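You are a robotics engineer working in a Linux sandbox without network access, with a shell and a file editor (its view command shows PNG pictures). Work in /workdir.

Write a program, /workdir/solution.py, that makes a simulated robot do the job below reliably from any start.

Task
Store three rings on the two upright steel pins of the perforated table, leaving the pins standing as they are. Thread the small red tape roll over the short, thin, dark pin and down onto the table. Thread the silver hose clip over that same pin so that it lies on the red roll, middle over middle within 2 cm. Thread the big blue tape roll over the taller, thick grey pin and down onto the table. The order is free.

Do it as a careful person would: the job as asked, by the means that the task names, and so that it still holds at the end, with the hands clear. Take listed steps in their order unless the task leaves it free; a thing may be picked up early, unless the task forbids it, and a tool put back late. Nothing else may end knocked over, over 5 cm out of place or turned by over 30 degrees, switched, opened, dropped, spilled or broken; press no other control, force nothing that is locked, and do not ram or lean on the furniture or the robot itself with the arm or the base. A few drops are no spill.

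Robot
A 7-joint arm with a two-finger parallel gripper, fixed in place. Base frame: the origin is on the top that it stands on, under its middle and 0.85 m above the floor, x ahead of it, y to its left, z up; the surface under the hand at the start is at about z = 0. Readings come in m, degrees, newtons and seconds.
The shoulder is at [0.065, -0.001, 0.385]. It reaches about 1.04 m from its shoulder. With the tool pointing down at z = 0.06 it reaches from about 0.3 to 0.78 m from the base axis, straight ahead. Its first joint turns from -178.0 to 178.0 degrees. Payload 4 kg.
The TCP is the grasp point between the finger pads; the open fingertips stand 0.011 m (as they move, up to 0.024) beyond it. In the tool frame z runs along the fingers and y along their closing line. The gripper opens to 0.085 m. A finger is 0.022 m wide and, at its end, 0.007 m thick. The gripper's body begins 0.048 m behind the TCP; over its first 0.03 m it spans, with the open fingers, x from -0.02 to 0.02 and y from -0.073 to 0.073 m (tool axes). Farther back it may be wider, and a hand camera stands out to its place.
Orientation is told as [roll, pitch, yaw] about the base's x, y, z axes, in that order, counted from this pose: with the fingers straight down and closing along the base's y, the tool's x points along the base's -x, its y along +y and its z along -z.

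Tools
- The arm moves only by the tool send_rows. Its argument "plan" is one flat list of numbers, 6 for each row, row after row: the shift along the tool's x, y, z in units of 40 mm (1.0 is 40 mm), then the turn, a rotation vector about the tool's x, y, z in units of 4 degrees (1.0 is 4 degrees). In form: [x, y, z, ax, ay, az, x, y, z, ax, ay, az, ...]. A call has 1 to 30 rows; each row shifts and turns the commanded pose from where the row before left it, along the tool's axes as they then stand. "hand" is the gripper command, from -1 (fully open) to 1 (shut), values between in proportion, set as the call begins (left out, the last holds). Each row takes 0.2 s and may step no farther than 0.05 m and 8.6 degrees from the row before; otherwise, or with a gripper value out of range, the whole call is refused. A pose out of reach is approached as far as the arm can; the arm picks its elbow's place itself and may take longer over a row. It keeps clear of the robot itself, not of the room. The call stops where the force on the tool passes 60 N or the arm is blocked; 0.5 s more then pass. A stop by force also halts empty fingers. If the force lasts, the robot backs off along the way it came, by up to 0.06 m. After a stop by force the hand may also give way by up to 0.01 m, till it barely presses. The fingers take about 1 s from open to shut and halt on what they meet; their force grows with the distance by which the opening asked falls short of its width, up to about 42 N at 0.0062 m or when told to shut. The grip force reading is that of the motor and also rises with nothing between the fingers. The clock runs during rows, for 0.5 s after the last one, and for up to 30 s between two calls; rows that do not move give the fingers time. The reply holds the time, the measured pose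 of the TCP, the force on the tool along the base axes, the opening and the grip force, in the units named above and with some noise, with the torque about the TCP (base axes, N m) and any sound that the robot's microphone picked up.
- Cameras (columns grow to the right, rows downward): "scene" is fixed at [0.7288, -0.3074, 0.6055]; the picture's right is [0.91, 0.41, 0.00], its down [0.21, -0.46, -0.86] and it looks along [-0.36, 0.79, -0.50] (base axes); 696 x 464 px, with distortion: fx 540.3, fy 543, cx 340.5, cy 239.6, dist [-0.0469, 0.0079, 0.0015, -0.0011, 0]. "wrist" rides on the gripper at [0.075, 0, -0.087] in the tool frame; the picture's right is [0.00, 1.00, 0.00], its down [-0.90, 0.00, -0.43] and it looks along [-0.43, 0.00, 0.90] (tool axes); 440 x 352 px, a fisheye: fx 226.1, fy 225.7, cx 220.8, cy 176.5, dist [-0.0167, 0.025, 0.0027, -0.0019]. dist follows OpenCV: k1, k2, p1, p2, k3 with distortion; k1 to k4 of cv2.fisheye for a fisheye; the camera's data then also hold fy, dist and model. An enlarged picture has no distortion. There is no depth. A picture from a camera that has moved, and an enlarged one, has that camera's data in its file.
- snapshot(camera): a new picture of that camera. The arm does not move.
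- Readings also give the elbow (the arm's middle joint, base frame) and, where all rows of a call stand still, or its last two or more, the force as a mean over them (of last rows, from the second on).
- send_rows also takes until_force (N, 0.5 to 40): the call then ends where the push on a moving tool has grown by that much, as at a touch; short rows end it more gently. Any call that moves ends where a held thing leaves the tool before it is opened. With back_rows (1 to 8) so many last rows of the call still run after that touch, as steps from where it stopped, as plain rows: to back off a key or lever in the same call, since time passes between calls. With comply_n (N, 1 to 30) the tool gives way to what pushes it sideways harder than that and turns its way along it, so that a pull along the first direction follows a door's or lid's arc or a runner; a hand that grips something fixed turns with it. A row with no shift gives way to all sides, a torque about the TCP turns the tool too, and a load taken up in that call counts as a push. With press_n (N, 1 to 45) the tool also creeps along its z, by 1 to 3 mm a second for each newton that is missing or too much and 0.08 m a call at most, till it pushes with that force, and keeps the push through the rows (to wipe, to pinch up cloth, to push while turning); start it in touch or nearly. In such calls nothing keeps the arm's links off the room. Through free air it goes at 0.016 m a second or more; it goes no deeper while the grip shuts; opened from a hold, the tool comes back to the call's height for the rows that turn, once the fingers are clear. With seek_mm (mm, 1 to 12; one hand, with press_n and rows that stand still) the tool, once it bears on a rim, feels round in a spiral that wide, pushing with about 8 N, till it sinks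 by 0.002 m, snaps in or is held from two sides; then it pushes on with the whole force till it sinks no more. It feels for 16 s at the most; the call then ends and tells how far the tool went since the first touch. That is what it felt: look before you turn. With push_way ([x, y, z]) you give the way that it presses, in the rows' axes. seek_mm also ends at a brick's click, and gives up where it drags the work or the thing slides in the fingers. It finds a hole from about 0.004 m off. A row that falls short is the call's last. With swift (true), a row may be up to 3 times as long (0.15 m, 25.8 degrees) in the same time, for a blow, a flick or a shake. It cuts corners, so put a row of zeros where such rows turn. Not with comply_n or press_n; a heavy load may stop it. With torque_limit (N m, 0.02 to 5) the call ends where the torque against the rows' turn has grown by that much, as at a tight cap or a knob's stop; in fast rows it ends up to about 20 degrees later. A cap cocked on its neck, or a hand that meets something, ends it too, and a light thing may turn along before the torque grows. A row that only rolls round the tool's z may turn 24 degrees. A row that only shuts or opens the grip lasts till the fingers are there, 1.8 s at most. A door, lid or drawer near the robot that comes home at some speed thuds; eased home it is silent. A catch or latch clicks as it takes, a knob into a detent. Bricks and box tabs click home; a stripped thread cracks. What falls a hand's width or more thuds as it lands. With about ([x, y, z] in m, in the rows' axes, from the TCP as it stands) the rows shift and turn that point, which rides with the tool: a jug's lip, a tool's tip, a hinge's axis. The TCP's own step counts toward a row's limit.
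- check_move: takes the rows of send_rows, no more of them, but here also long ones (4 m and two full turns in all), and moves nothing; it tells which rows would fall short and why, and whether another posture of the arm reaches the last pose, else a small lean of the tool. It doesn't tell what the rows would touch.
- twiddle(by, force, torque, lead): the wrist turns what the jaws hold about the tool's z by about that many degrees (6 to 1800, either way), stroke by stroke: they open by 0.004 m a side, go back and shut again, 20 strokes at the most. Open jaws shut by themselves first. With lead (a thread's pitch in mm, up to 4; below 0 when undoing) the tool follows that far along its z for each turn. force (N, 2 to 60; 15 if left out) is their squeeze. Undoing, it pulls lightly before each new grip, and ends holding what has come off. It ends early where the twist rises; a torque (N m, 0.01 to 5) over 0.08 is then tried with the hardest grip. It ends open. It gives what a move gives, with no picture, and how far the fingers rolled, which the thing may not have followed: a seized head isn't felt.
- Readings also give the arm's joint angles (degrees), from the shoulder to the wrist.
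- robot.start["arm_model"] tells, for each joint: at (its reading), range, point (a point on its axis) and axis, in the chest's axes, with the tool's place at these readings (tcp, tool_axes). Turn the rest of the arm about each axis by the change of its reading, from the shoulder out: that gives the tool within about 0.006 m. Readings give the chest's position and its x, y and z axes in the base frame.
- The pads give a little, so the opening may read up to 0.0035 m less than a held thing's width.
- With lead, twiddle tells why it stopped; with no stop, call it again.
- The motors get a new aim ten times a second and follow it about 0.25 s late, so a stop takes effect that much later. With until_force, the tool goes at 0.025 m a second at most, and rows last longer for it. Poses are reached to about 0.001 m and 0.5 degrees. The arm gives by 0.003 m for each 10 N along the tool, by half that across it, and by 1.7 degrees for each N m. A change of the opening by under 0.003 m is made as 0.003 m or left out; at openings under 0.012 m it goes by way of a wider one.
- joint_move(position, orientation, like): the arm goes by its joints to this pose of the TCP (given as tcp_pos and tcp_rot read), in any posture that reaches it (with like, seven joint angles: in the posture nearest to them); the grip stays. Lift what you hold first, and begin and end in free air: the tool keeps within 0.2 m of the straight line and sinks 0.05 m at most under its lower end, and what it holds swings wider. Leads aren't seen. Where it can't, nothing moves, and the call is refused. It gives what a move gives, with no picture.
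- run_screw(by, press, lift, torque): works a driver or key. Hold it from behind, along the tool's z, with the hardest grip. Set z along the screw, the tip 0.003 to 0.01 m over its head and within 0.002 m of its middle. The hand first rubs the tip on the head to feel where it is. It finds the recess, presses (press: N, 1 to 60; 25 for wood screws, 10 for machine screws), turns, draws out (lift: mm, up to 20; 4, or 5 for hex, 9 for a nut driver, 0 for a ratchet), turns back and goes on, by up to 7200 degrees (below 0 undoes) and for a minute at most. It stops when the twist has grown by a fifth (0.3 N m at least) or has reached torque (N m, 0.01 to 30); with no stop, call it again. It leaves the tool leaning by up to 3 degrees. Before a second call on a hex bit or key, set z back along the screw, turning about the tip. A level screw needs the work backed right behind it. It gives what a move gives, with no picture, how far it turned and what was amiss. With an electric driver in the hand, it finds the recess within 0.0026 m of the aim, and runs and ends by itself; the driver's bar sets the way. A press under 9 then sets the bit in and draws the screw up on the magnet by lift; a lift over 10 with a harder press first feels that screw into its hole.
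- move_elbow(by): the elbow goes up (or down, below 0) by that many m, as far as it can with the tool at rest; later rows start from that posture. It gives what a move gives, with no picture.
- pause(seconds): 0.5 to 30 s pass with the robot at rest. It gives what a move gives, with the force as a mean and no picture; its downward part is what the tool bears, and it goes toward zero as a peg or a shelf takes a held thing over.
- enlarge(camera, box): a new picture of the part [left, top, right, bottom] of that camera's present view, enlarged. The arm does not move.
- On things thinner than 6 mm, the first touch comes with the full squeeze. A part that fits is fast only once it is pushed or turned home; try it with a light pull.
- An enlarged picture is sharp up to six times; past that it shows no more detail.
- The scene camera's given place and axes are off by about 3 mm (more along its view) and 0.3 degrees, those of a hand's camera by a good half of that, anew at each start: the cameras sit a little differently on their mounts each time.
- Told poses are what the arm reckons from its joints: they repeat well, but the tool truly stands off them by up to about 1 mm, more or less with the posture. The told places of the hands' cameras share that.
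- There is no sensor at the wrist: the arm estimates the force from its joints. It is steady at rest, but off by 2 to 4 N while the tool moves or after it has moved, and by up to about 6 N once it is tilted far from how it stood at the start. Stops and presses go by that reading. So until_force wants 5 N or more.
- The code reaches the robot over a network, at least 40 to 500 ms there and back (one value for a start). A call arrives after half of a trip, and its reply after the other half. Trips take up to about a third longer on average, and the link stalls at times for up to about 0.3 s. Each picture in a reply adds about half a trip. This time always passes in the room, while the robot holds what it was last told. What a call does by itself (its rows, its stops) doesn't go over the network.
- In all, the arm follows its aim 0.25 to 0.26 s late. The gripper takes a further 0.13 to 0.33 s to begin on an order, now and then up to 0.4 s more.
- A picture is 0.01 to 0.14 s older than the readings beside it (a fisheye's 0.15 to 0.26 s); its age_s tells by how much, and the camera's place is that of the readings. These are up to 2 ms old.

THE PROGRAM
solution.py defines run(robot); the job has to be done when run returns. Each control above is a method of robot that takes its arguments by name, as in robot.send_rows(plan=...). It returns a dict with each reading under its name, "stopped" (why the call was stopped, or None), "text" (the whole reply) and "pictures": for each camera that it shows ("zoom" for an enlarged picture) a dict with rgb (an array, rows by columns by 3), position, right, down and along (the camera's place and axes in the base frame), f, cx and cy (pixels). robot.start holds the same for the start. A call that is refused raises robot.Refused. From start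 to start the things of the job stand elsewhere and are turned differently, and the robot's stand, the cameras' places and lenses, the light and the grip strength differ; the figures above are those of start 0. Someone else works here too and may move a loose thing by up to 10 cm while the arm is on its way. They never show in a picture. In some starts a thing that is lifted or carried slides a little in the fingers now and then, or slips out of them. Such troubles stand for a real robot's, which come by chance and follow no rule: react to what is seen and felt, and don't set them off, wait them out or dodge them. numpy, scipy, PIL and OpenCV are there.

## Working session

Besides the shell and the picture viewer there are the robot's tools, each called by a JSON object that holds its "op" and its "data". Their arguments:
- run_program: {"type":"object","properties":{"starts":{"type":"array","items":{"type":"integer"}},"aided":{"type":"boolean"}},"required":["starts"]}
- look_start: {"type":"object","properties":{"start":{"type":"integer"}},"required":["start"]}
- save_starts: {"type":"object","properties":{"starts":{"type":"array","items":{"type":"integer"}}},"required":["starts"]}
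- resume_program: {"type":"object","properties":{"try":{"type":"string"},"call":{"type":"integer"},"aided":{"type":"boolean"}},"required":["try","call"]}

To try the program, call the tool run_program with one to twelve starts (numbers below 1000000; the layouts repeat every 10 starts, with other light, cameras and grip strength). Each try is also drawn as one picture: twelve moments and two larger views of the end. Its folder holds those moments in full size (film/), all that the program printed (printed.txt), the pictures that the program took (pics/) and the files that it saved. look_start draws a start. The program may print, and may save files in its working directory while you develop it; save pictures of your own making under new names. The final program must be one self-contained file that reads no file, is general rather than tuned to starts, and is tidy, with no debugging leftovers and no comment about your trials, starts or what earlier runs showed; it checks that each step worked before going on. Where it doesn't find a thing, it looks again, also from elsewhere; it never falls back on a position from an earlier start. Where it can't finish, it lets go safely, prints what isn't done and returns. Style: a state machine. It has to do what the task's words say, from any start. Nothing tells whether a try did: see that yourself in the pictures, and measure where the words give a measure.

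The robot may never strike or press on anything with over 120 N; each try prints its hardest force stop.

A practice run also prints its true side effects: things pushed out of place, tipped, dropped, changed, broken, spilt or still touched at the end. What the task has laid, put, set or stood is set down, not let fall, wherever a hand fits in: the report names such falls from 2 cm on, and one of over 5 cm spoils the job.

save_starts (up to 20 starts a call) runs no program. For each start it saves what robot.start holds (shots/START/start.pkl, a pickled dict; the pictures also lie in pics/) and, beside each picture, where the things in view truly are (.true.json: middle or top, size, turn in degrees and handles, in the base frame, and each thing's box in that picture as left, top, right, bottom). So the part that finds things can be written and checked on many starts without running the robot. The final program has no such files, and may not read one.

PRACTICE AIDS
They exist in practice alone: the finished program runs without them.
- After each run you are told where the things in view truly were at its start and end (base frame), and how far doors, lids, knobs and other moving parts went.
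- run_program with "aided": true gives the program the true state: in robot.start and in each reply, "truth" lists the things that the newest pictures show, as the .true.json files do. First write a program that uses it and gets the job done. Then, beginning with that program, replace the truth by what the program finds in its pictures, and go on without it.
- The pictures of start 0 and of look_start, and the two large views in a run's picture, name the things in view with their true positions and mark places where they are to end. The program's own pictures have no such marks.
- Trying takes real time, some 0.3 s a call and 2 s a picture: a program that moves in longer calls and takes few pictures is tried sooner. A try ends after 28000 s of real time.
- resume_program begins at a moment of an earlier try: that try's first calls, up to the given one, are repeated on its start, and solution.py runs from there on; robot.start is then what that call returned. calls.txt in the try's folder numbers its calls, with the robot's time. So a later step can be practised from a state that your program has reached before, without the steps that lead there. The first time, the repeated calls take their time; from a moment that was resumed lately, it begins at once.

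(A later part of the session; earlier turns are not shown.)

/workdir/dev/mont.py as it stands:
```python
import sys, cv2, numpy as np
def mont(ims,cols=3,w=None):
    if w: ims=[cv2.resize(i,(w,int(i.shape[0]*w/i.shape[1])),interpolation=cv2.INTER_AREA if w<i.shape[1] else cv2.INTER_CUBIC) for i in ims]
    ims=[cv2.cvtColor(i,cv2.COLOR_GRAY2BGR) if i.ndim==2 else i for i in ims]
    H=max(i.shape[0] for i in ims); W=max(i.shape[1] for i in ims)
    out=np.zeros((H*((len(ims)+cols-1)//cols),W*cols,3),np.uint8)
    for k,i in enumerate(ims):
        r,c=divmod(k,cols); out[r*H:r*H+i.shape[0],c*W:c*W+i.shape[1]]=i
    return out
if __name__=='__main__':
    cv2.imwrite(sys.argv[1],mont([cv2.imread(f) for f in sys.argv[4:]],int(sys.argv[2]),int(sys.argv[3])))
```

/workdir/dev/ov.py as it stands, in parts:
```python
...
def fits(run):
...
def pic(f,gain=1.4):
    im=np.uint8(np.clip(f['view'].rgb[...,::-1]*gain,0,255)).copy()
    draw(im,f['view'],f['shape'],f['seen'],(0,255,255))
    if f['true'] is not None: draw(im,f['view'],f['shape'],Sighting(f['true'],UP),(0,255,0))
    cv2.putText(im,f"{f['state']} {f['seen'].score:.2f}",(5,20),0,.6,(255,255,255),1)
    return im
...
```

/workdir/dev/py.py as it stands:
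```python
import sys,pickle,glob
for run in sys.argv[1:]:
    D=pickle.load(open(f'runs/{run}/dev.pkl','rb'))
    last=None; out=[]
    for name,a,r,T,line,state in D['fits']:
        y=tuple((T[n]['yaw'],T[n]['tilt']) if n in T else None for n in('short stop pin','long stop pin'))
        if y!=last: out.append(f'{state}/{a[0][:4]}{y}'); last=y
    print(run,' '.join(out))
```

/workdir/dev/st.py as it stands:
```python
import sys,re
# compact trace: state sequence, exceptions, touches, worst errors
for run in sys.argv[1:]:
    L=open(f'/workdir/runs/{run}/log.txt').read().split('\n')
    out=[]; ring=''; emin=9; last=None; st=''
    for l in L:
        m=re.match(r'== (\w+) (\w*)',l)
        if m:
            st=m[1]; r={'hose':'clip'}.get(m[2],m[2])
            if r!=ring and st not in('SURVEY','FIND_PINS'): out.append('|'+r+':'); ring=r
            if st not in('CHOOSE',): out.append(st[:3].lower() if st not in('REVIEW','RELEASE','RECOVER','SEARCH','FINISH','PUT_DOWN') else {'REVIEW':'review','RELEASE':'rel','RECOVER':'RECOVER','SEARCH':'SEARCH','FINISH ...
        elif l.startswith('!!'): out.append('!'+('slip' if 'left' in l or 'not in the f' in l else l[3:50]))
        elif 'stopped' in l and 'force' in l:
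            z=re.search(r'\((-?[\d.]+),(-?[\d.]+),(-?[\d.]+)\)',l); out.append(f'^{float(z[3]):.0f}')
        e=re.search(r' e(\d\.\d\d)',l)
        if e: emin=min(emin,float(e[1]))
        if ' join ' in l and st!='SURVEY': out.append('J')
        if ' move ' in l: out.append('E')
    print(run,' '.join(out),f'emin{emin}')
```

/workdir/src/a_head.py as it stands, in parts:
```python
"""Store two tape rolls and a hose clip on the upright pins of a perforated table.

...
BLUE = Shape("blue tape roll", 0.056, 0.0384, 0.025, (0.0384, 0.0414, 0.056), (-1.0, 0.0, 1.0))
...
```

```bash
cd /workdir && python3 dev/st.py 012_start3{0,1,2,3,4,5,6,7,8,9} 012_start4{0,1}; python3 dev/py.py 012_start32; sed -n '/== LOCATE blue/,/== REVIEW/p' runs/012_start32/log.txt | grep -E "^==|^!!|^    #.* q|plan_|fit|route" | sed -E 's/ q\[[^]]*\] e[0-9.]*//; s/ tape roll//' | cut -c1-175
```

```text
012_start30 sur fin |red: loc pic car thr sea ^23 rel loc |clip: loc pic E car thr sea ^46 rel loc |blue: loc pic E car thr sea ^31 rel loc E review end emin0.44
012_start31 sur fin |red: loc pic car thr sea ^25 rel loc |clip: loc pic car thr sea ^45 rel loc |blue: loc pic E car thr sea ^32 rel loc J review end emin0.45
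012_start32 sur fin |red: loc pic car thr sea ^23 rel loc |clip: loc pic RECOVER loc SEARCH pic car !Stuck a pose is out of reach RECOVER car !Stuck a pose is out of reach RECOVER car !Stuck a pose is out of reach RECOVER car !Stuck a pose is out of reach RECOVER car !Stuck a pose is out of reach RECOVER car PUTDOWN ^53 loc pic car E thr sea ^45 rel loc |blue: loc pic E car thr sea ^32 rel loc E review end emin0.46
012_start33 sur fin |red: loc pic loc SEARCH pic car thr sea ^22 rel loc |clip: loc pic car E thr sea ^46 rel loc |blue: loc pic E car thr sea ^34 rel loc review E end emin0.46
012_start34 sur fin |red: loc pic car thr sea ^22 rel loc |clip: loc pic car E thr sea ^46 rel loc |blue: loc pic car E thr sea ^32 rel loc J review end emin0.43
012_start35 sur fin |red: loc pic car thr sea ^22 rel loc |clip: loc pic car thr sea ^46 rel loc |blue: loc pic E car thr sea ^32 rel loc E review end emin0.41
012_start36 sur fin |red: loc pic car thr sea ^30 rel loc |clip: loc pic RECOVER loc SEARCH pic car thr sea ^45 rel loc |blue: loc pic E car thr sea ^36 rel loc review E end emin0.38
012_start37 sur fin |red: loc pic car thr sea ^22 rel loc |clip: loc pic RECOVER loc SEARCH pic ^48 !slip RECOVER loc pic ^60 !slip RECOVER loc pic car thr sea ^45 rel loc |blue: loc pic E car thr sea ^38 car thr sea ^36 rel loc review end emin0.38
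012_start38 sur fin |red: loc pic car thr sea ^22 rel loc |clip: loc pic car thr sea ^44 rel loc |blue: loc pic E car thr sea ^33 rel loc review E end emin0.37
012_start39 sur fin |red: loc pic car thr sea ^24 rel loc |clip: loc pic RECOVER loc SEARCH pic car E thr sea ^46 rel loc |blue: loc pic E car car thr sea ^37 rel loc E review end emin0.45
012_start40 sur fin |red: loc pic car thr sea ^22 rel loc |clip: loc pic E car thr sea ^46 rel loc |blue: loc pic E car thr sea ^31 rel loc E review end emin0.43
012_start41 sur fin |red: loc pic loc SEARCH pic car thr sea ^23 rel loc |clip: loc pic car thr sea ^44 rel loc |blue: loc pic E car E thr sea ^32 rel loc review end emin0.45
012_start32 find_pins/tall((90.0, 0), (90.0, 0)) pick/hose((90.0, 0), (90.0, 1)) locate/hose((98.0, 0), (100.0, 90))
== LOCATE blue t310.7 
    #154 t314.4 send n10  (669.2,282.8,135.8) [0.0, 0.1, -155.1] F[0.7, 0.3, 1.3] gap84.9/0.1  
  fit blue -> [(671.9,286.9,25.0) tilt0 s0.95] TRUE (672.0,287.0,25.5) tilt0 yaw-15.0 0.3s
== PICK blue t314.4 
  plan_grip  -> (Hold((1.5,-45.5,11.2) ax[0.77, 0.0, -0.64] gap21.0) <(709.2,259.1,31.0) h65 l50>) 0.3s
    #156 t317.6 send n1 {'hand': -0.01} (670.3,282.8,135.9) [0.1, 0.1, -155.1] F[-0.5, 0.3, 1.6] gap43.5/0.0  
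    #157 t322.2 send n19  (708.8,258.8,76.3) [0.0, 49.8, -115.3] F[1.5, 0.4, 2.2] gap43.5/0.1  
    #158 t326.0 move n0  (708.9,259.1,76.8) [0.0, 49.9, -115.2] F[1.5, -0.1, 2.8] gap43.5/0.0  
  fit blue -> [(672.1,287.6,25.0) tilt0 s0.69] TRUE (672.0,287.0,25.5) tilt0 yaw-15.0 0.3s
  fit blue -> [(672.1,287.8,24.1) tilt0 s0.69] TRUE (672.0,287.0,25.5) tilt0 yaw-15.0 0.8s
  fit blue -> [(672.1,287.7,24.2) tilt0 s0.69] TRUE (672.0,287.0,25.5) tilt0 yaw-15.0 1.0s
    #160 t330.3 send n4  (709.5,259.4,60.7) [0.0, 49.8, -114.7] F[1.5, 0.0, 3.6] gap43.5/0.1  
    #161 t332.3 send n6 {'until_force': 8} (709.3,260.1,31.5) [0.0, 49.8, -114.8] F[1.0, 0.2, 3.5] gap43.5/0.1  
    #162 t334.5 send n1 {'hand': 1.0} (709.5,260.2,31.7) [-0.1, 50.2, -114.8] F[1.1, 0.5, 4.4] gap20.4/28.8  
    #163 t336.9 send n8 {'until_force': 12} (709.7,260.6,66.6) [-0.2, 50.2, -114.9] F[0.2, 0.5, 0.4] gap20.4/28.3  
  fit blue -> [(672.3,286.1,59.1) tilt1 s0.68] TRUE (672.0,286.0,59.5) tilt0 yaw-13.0 0.3s
== CARRY blue t336.9 Hold((-1.0,-44.6,10.6) ax[0.76, 0.0, -0.65] gap21.0)
  route (<(709.7,260.6,86.6) h65 l50> <(625.5,475.2,103.2) h84 l50> <(405.3,543.3,119.8) h102 l50> <(405.3,543.3,119.8) h102 l50>) 0.2s
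    #165 t339.7 send n4  (709.9,260.3,86.4) [-0.1, 50.2, -114.9] F[0.8, 1.0, 0.2] gap20.4/28.2  
    #166 t343.9 send n17  (625.1,475.6,103.0) [0.0, 49.7, -96.5] F[1.1, 0.8, 1.0] gap20.4/28.5  
    #167 t348.2 send n17  (405.5,542.9,119.9) [0.3, 49.8, -77.5] F[1.0, 0.7, 0.9] gap20.4/28.8  
  fit blue -> [(360.3,540.8,112.2) tilt1 s0.69] TRUE (360.0,540.0,113.5) tilt0 yaw24.0 0.2s
== THREAD blue t348.2 Hold((-0.9,-44.7,10.7) ax[0.76, 0.0, -0.65] gap21.0)
    #169 t350.2 send n2 {'until_force': 7} (404.9,542.9,113.7) [0.2, 49.3, -77.6] F[-0.1, 1.5, 2.0] gap20.4/29.3  
    #170 t352.3 send n6 {'until_force': 7} (405.7,543.6,96.6) [0.3, 49.2, -77.8] F[0.1, 1.3, 2.4] gap20.4/28.5  
== SEAT blue t352.3 Hold((-0.9,-44.7,10.7) ax[0.76, 0.0, -0.65] gap21.0)
    #171 t356.1 send n15 {'until_force': 7} (406.5,543.1,38.6) [0.4, 49.3, -77.8] F[0.8, 1.0, 1.7] gap20.4/28.8  
    #172 t358.8 send n12 {'until_force': 6} (405.6,543.7,31.8) [0.3, 49.5, -77.7] F[0.6, 0.9, 3.5] gap20.4/28.9 stopped in row 9: the force on the tool changed  
== RELEASE blue t358.8 Hold((-0.9,-44.7,10.7) ax[0.76, 0.0, -0.65] gap21.0)
    #173 t360.0 send n1 {'hand': 0.39} (405.7,542.8,31.8) [0.3, 49.5, -77.7] F[0.8, 1.1, 3.1] gap26.4/0.0  
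    #174 t364.4 send n18 {'until_force': 12} (405.5,542.8,120.0) [0.4, 49.5, -77.6] F[0.8, 1.9, 1.6] gap26.4/0.1  
== LOCATE blue t364.4 
    #175 t369.4 send n19  (357.9,537.9,134.7) [0.0, 0.0, -118.7] F[0.8, 0.4, 1.1] gap26.4/0.2  
    #176 t371.5 move n0  (358.0,538.1,135.1) [0.0, 0.0, -118.7] F[1.2, -0.9, 1.4] gap26.4/0.1  
    #177 t373.6 send n1 {'hand': -1.0} (358.0,537.9,134.8) [0.0, 0.0, -118.7] F[1.1, -0.9, 1.4] gap84.9/0.1  
  fit blue -> [(359.9,541.5,25.0) tilt0 s0.94] TRUE (360.0,541.0,25.5) tilt0 yaw24.0 0.2s
== CHOOSE blue t373.6 
== REVIEW blue t373.6 
```

View /workdir/runs/012_start32/film.png

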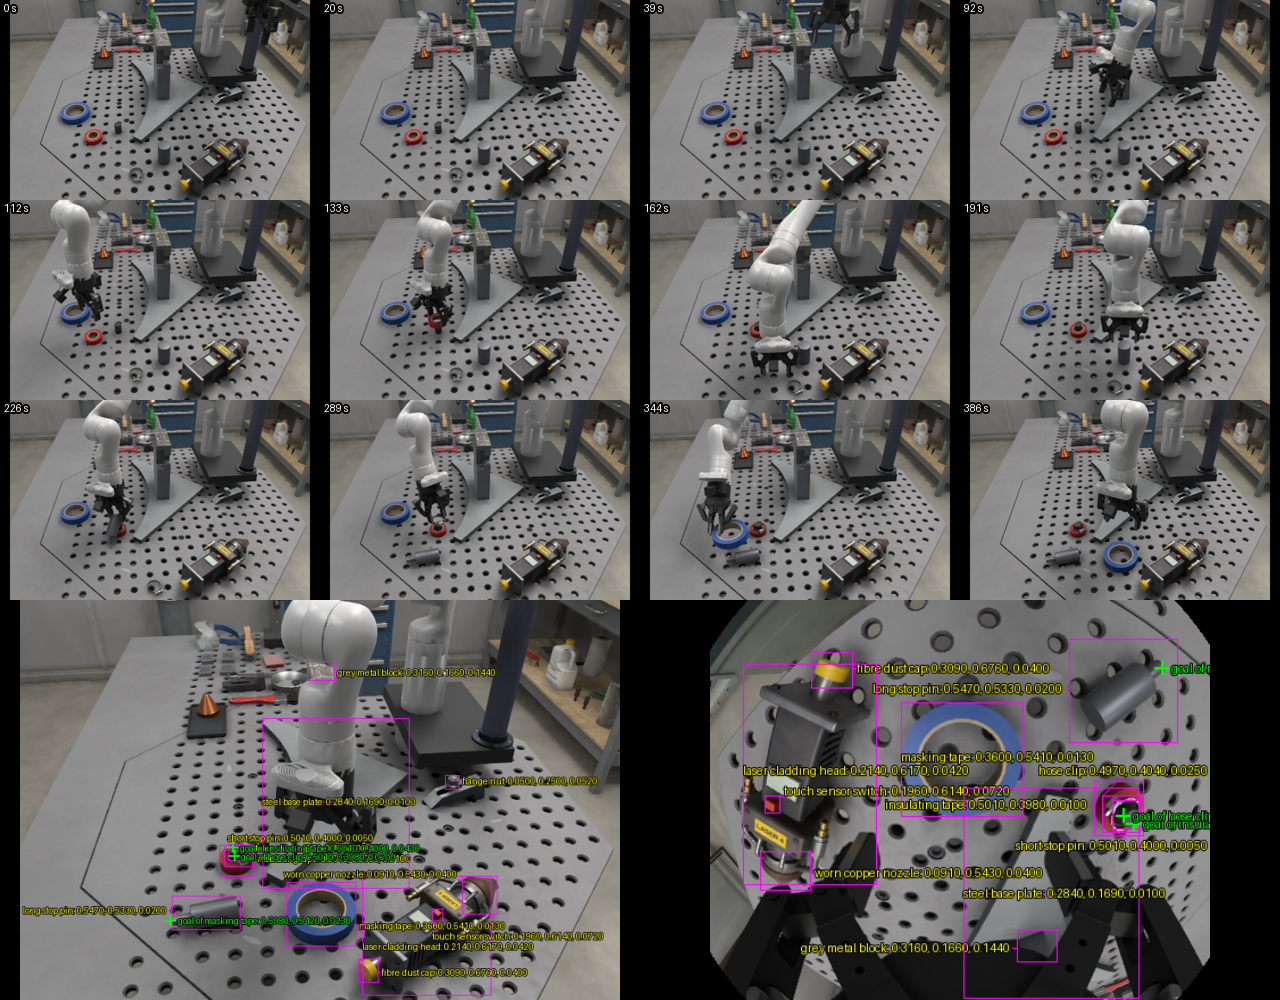

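```bash
cd /workdir && sed -n '/== LOCATE clip/,/== PUT_DOWN/p' runs/012_start32/log.txt | grep -E "^==|^!!|^    #.* q|plan_|fit|route|candid" | sed -E 's/ q\[[^]]*\] e[0-9.]*//; s/ tape roll//; s/hose //' | cut -c1-165 | head -75; python3 dev/ov.py clip 012_start32
```

```text
(no output)
```

View /tmp/m.png

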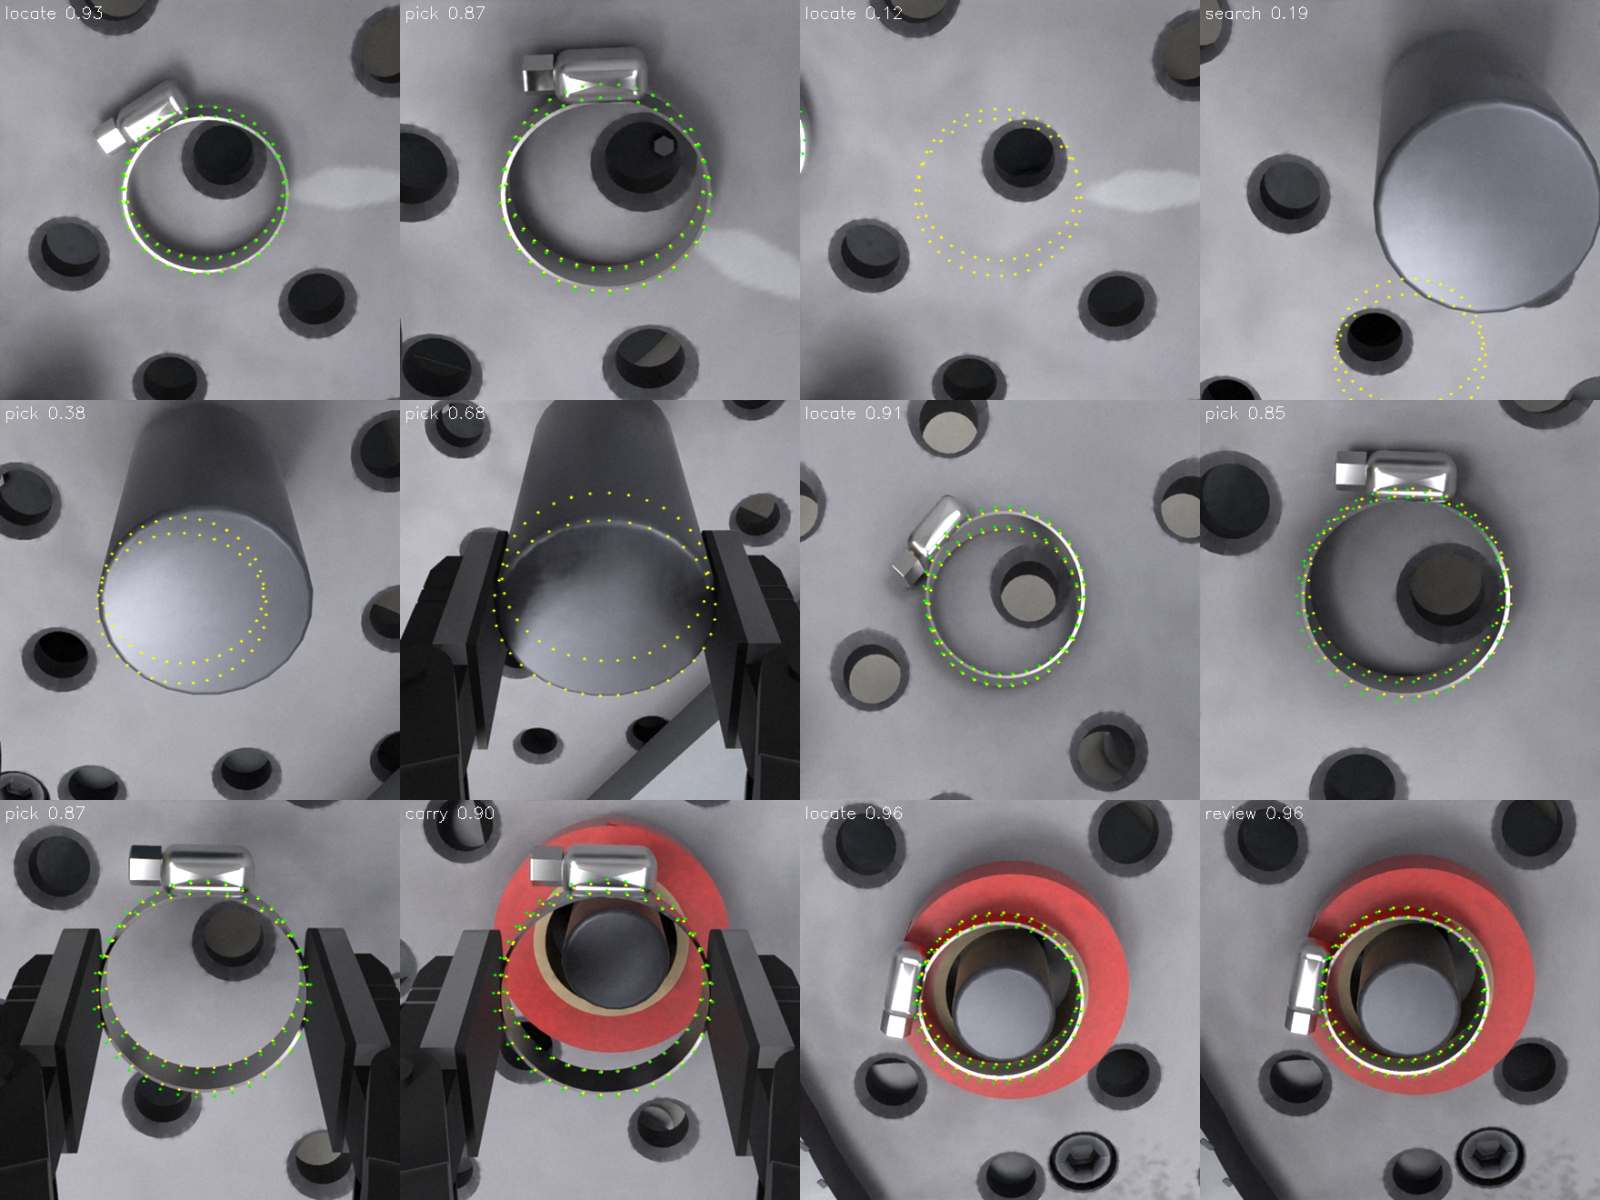

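```bash
cd /workdir && sed -n '/== LOCATE hose/,/== PUT_DOWN/p' runs/012_start32/log.txt | grep -E "^==|^!!|^    #.* q|plan_|fit|route|candid" | sed -E 's/ q\[[^]]*\] e[0-9.]*//; s/ tape roll//; s/hose //; s/TRUE \(([0-9]*)[.0-9]*,([0-9]*)[^)]*\).*/T\1,\2/' | cut -c1-165 | head -62
```

```text
== LOCATE clip t147.9 
    #68 t151.8 send n10  (439.1,593.2,120.6) [0.1, 0.3, -122.4] F[2.7, 0.1, 0.5] gap85.2/0.1  
  candidates clip -> ([(441.3,596.9,10.0) tilt0 s0.64]) 0.0s
  fit clip -> [(441.9,596.7,10.0) tilt0 s0.93] T442,597
== PICK clip t151.8 
  plan_grip  -> (Hold((-0.8,0.0,14.7) ax[0.09, 0.0, -1.0] gap42.0) <(441.9,596.3,24.7) h87 l5>) 0.2s
    #70 t154.5 send n1 {'hand': -0.51} (439.3,593.1,120.7) [0.1, 0.3, -122.5] F[2.7, 0.0, 0.4] gap64.5/0.0  
    #71 t157.3 send n10  (442.4,596.2,69.5) [-0.2, 5.0, -92.7] F[0.9, 0.5, 2.0] gap64.5/0.1  
  candidates clip -> ([(441.2,596.6,10.0) tilt0 s0.61]) 0.0s
  fit clip -> [(442.0,596.8,10.0) tilt0 s0.87] T442,597
    #73 t159.7 send n4  (441.7,596.6,54.8) [-0.2, 5.0, -92.7] F[0.4, -1.2, 0.8] gap64.5/0.1  
    #74 t162.0 send n7 {'until_force': 8} (442.1,596.6,24.5) [0.3, 5.0, -92.7] F[-0.3, -0.5, 1.7] gap64.5/0.0  
    #75 t164.0 send n1 {'hand': 1.0} (441.7,596.7,25.7) [0.3, 5.1, -92.7] F[-0.2, 1.1, 3.2] gap0.0/22.4  
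== RECOVER clip t164.0 Hold((-0.8,0.0,14.7) ax[0.09, 0.0, -1.0] gap42.0)
    #76 t166.1 send n1 {'hand': -0.22} (441.9,596.0,24.2) [0.4, 5.0, -92.8] F[-0.3, -0.3, 1.7] gap51.9/0.0  
    #77 t168.9 send n10 {'until_force': 12} (441.8,596.3,71.1) [0.4, 5.1, -92.8] F[1.6, -0.1, 0.2] gap51.6/0.1  
== LOCATE clip t168.9 
    #78 t171.9 send n10  (439.6,594.5,119.7) [0.1, -0.4, -122.2] F[0.7, -0.3, 0.0] gap51.6/0.0  
    #79 t173.6 send n1 {'hand': -1.0} (439.7,594.4,119.7) [0.1, -0.4, -122.2] F[0.6, 0.0, 0.1] gap85.2/0.2  
  candidates clip -> () 0.0s
  fit clip -> [(440.8,597.5,10.0) tilt0 s0.12] T390,648
  fit clip -> [(443.8,600.6,20.7) tilt44 s0.27] T390,648
== SEARCH clip t173.6 
    #81 t177.5 send n8  (419.0,561.9,252.4) [-0.2, 20.1, -123.1] F[0.6, 0.6, 0.9] gap85.2/0.0  
  candidates clip -> ([(328.1,538.5,10.0) tilt0 s0.63] [(395.6,646.0,10.0) tilt0 s0.56]) 0.2s
    #83 t181.1 send n9  (326.6,535.0,120.6) [0.1, 0.2, -116.3] F[1.0, 0.1, 1.8] gap85.2/0.1  
  candidates clip -> ([(307.2,495.4,10.0) tilt0 s0.22]) 0.0s
  fit clip -> [(309.2,495.3,10.0) tilt0 s0.19] T390,648
  fit clip -> [(314.8,504.7,19.0) tilt32 s0.35] T390,648
  fit clip -> [(349.6,545.7,62.7) tilt3 s0.80] T390,648
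== PICK clip t181.1 
  plan_grip  -> (Hold((0.0,0.0,13.9) ax[0.0, 0.0, -1.0] gap42.0) <(349.6,545.7,76.5) h82 l0>) 0.6s
    #85 t184.9 send n1 {'hand': -0.51} (326.8,535.1,120.8) [0.1, 0.2, -116.3] F[1.0, 0.0, 1.8] gap64.5/0.1  
    #86 t187.1 send n7  (349.2,545.8,121.3) [-0.3, -0.2, -97.9] F[1.2, -0.2, -0.3] gap64.5/0.1  
  candidates clip -> ([(340.5,525.8,29.0) tilt0 s0.36]) 0.0s
  fit clip -> [(341.4,526.2,29.0) tilt0 s0.38] T390,648
  fit clip -> [(349.7,544.4,63.6) tilt1 s0.80] T390,648
  fit clip -> [(349.9,545.9,66.6) tilt3 s0.81] T390,648
    #88 t190.8 send n4  (350.5,546.5,106.6) [0.2, -0.2, -97.9] F[0.7, 0.6, 0.6] gap64.5/0.2  
    #89 t193.0 send n7 {'until_force': 8} (350.0,545.7,75.9) [0.2, 0.3, -97.9] F[0.8, -1.0, 1.5] gap64.5/0.0  
    #90 t195.8 send n1 {'hand': 1.0} (349.7,545.8,76.5) [0.1, 0.3, -97.9] F[0.0, -0.5, 0.8] gap39.6/29.1  
    #91 t198.2 send n8 {'until_force': 12} (349.4,545.4,112.1) [-0.1, 0.2, -97.9] F[-0.1, 0.4, -8.2] gap39.6/29.2  
  fit clip -> [(349.1,544.7,103.7) tilt2 s0.68] T390,648
== CARRY clip t198.2 Hold((-0.8,-0.2,8.4) ax[-0.03, -0.02, -1.0] gap42.0)
  route (<(349.4,545.4,112.1) h82 l0> <(390.7,437.0,91.2) h72 l1> <(501.0,400.9,70.4) h62 l2> <(501.0,400.9,70.4) h62 l2>) 0.3s
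    #93 t202.1 send n10  (390.2,437.2,90.9) [-0.7, -0.9, -107.8] F[-1.2, 2.9, -4.1] gap39.3/27.5  
    #94 t205.0 send n10  (492.5,412.7,77.3) [-2.2, -1.1, -117.3] F[-14.1, 10.7, 6.8] gap39.3/27.9  
!! Stuck a pose is out of reach
== RECOVER clip t205.0 Hold((-0.8,-0.2,8.4) ax[-0.03, -0.02, -1.0] gap42.0)
    #95 t206.3 paus n0  (493.1,412.4,77.4) [-2.1, -1.0, -117.3] F[-13.4, 10.9, 7.0] gap39.3/27.9  
    #96 t208.0 send n4 {'until_force': 12} (500.2,405.5,86.1) [-1.2, -1.4, -117.8] F[-1.0, 7.0, -3.9] gap39.3/28.0  
== CARRY clip t208.0 Hold((-0.8,-0.2,8.4) ax[-0.03, -0.02, -1.0] gap42.0)
    #97 t209.7 send n4  (502.6,408.9,82.6) [-1.1, -0.7, -117.3] F[-1.9, 10.8, 12.6] gap39.3/27.5  
!! Stuck a pose is out of reach
== RECOVER clip t209.7 Hold((-0.8,-0.2,8.4) ax[-0.03, -0.02, -1.0] gap42.0)
    #98 t211.0 paus n0  (502.6,409.0,82.3) [-1.1, -0.6, -117.3] F[-1.8, 11.1, 12.1] gap39.3/27.5  
    #99 t212.7 send n4 {'until_force': 12} (501.4,404.4,87.5) [-1.1, -1.3, -117.6] F[1.7, 10.4, -2.8] gap39.3/28.1  
== CARRY clip t212.7 Hold((-0.8,-0.2,8.4) ax[-0.03, -0.02, -1.0] gap42.0)
    #100 t214.3 send n4  (503.2,407.8,83.9) [-0.8, -1.0, -117.4] F[-2.7, 12.5, 17.5] gap39.3/28.3  
!! Stuck a pose is out of reach
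== RECOVER clip t214.3 Hold((-0.8,-0.2,8.4) ax[-0.03, -0.02, -1.0] gap42.0)
    #101 t215.7 paus n0  (503.3,407.8,83.6) [-0.8, -0.9, -117.4] F[-2.3, 12.8, 16.7] gap39.3/27.8  
```

```bash
cd /workdir && for r in 36 37 38; do echo $r; grep -B1 -hE " e0\.3" runs/012_start$r/log.txt | sed -E 's/ F\[[^]]*\]//' | cut -c1-150 | head -8; done; sed -n '/== CARRY blue/,/== REVIEW/p' runs/012_start37/log.txt | grep -E "^==|^!!|^    #.* q|plan_|fit|route" | sed -E 's/ q\[[^]]*\]//; s/ tape roll//' | cut -c1-165 | head -36
```

```text
36
    #107 t205.7 send n1 {'hand': -0.01} (442.6,485.2,115.0) [-0.4, 20.0, -128.3] gap42.8/0.0 q[46, 50, -9, 93, 21, 18, -17] e0.65  
    #108 t209.4 send n15  (558.3,564.4,75.6) [0.3, 49.8, -88.0] gap42.8/0.1 q[7, 91, -68, 67, 46, 25, 46] e0.38  
37
    #132 t248.7 send n1 {'hand': -0.01} (545.8,360.7,114.7) [0.4, 19.7, -143.3] gap42.7/0.1 q[32, 49, -7, 95, 19, 17, -17] e0.66  
    #133 t252.4 send n15  (681.1,406.9,76.5) [-0.1, 50.1, -103.6] gap42.7/0.1 q[-9, 91, -68, 69, 48, 24, 44] e0.38  
38
    #92 t192.9 send n1 {'hand': -0.01} (566.3,409.3,115.3) [-0.1, 19.9, -141.2] gap43.5/0.0 q[32, 54, -11, 85, 22, 24, -17] e0.64  
    #93 t196.6 send n15  (697.4,460.1,76.1) [0.1, 50.0, -101.0] gap43.5/0.0 q[-1, 93, -69, 57, 42, 30, 51] e0.37  
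== CARRY blue t266.1 Hold((1.1,-45.6,10.4) ax[0.76, 0.01, -0.65] gap21.0)
  route (<(680.5,407.2,97.2) h77 l50> <(565.8,520.0,107.9) h89 l50> <(406.6,543.2,118.5) h102 l49> <(406.6,543.2,118.5) h102 l49>) 0.1s
    #141 t268.3 send n4  (680.6,407.8,96.9) [0.1, 50.1, -103.4] F[-1.3, 0.9, -2.5] gap20.4/40.9 e0.53  
    #142 t271.5 send n13  (566.1,520.6,108.2) [0.6, 49.6, -90.6] F[0.9, -2.1, 0.1] gap20.4/41.0 e0.55  
    #143 t274.8 send n13  (406.3,542.3,118.1) [0.5, 49.7, -77.6] F[1.4, -1.2, 0.4] gap20.4/40.9 e0.58  
  fit blue -> [(360.1,542.2,113.1) tilt1 s0.69] TRUE (360.0,541.0,112.5) tilt1 yaw-134.0 0.3s
== THREAD blue t274.8 Hold((2.6,-45.3,10.3) ax[0.78, -0.0, -0.63] gap21.0)
    #145 t276.4 send n2 {'until_force': 7} (407.6,543.1,110.8) [0.4, 50.7, -77.7] F[1.1, -0.6, 0.9] gap20.4/40.6 e0.57  
    #146 t278.2 send n6 {'until_force': 7} (407.5,544.5,94.0) [0.1, 51.3, -77.8] F[-0.4, -1.9, 0.4] gap17.5/41.1 e0.55  
== SEAT blue t278.2 Hold((2.6,-45.3,10.3) ax[0.78, -0.0, -0.63] gap21.0)
    #147 t281.9 send n15 {'until_force': 7} (408.4,544.2,39.4) [-0.5, 52.0, -77.6] F[0.1, -1.3, 5.0] gap17.5/40.5 e0.50  
    #148 t283.5 send n15 {'until_force': 6} (408.4,543.8,38.3) [0.3, 51.4, -77.5] F[1.4, -0.1, 1.1] gap17.3/40.3 e0.50 stopped in row 5: the force on the tool change
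  fit blue -> [(361.9,542.3,28.5) tilt3 s0.39] TRUE (361.0,541.0,27.5) tilt2 yaw-126.0 0.2s
  fit blue -> [(361.9,541.7,27.2) tilt3 s0.40] TRUE (361.0,541.0,27.5) tilt2 yaw-126.0 0.7s
    #150 t285.9 paus n0  (407.9,543.1,38.6) [0.1, 51.1, -77.6] F[1.2, 0.6, 1.1] gap17.3/41.2 e0.50  
    #151 t287.0 paus n0  (408.0,543.0,38.6) [0.1, 51.1, -77.6] F[1.0, 0.6, 1.3] gap17.3/41.2 e0.50  
    #152 t291.9 send n20 {'until_force': 10} (407.8,543.5,114.7) [-0.5, 51.0, -78.1] F[0.1, -2.3, -0.5] gap17.3/40.9 e0.57  
== CARRY blue t291.9 Hold((2.6,-45.3,10.3) ax[0.78, -0.0, -0.63] gap21.0)
    #153 t294.6 send n10  (402.6,573.4,116.0) [0.1, 51.0, -47.7] F[1.2, -2.0, 1.1] gap17.3/41.0 e0.51  
  fit blue -> [(362.3,549.3,106.9) tilt6 s0.66] TRUE (363.0,548.0,104.5) tilt2 yaw-97.0 0.2s
== THREAD blue t294.6 Hold((-1.2,-46.0,12.8) ax[0.84, 0.01, -0.55] gap21.0)
    #155 t296.3 send n3 {'until_force': 7} (403.2,574.2,115.0) [1.1, 56.8, -46.9] F[2.0, -1.8, -0.2] gap17.3/40.8 e0.49  
    #156 t298.2 send n6 {'until_force': 7} (402.4,574.3,98.1) [1.1, 56.8, -47.3] F[3.1, -2.8, 2.9] gap17.3/40.8 e0.48  
== SEAT blue t298.2 Hold((-1.2,-46.0,12.8) ax[0.84, 0.01, -0.55] gap21.0)
    #157 t301.9 send n15 {'until_force': 7} (402.2,575.1,39.5) [0.9, 56.7, -47.5] F[0.9, -1.2, 3.0] gap17.3/40.8 e0.43  
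    #158 t303.7 send n13 {'until_force': 6} (402.1,575.4,36.5) [1.1, 56.8, -47.3] F[1.3, -0.7, 3.4] gap17.3/40.6 e0.42 stopped in row 6: the force on the tool change
== RELEASE blue t303.7 Hold((-1.2,-46.0,12.8) ax[0.84, 0.01, -0.55] gap21.0)
    #159 t304.9 send n1 {'hand': 0.39} (402.6,574.6,36.1) [1.1, 56.8, -47.3] F[1.8, -1.2, 3.2] gap25.9/0.1 e0.42  
    #160 t309.0 send n17 {'until_force': 12} (402.7,575.3,120.1) [1.2, 56.8, -47.3] F[2.6, -2.7, 0.3] gap25.9/0.0 e0.49  
== LOCATE blue t309.0 
    #161 t314.7 send n25  (360.4,549.4,135.4) [0.2, -0.3, -118.0] F[2.3, -0.2, 0.5] gap25.9/0.1 e0.58  
    #162 t316.6 send n1 {'hand': -1.0} (360.3,549.5,135.5) [0.2, -0.3, -118.5] F[2.5, -0.5, 0.4] gap85.2/0.0 e0.58  
  fit blue -> [(361.8,551.1,25.0) tilt0 s0.76] TRUE (361.0,551.0,25.5) tilt0 yaw-97.0 0.3s
  fit blue -> [(361.8,551.1,24.8) tilt1 s0.76] TRUE (361.0,551.0,25.5) tilt0 yaw-97.0 0.5s
  fit blue -> [(361.9,551.1,24.9) tilt1 s0.76] TRUE (361.0,551.0,25.5) tilt0 yaw-97.0 0.4s
== CHOOSE blue t316.6 
```

```bash
cd /workdir && python3 - <<'E'
import sys; sys.path.insert(0,'dev')
from ov import *
F=[f for f in fits('012_start37') if f['shape'] is BLUE and f['first']]
cv2.imwrite('/tmp/m.png',mont([pic(f) for f in F[2:8]],3,400))
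E
```

```text
(no output)
```

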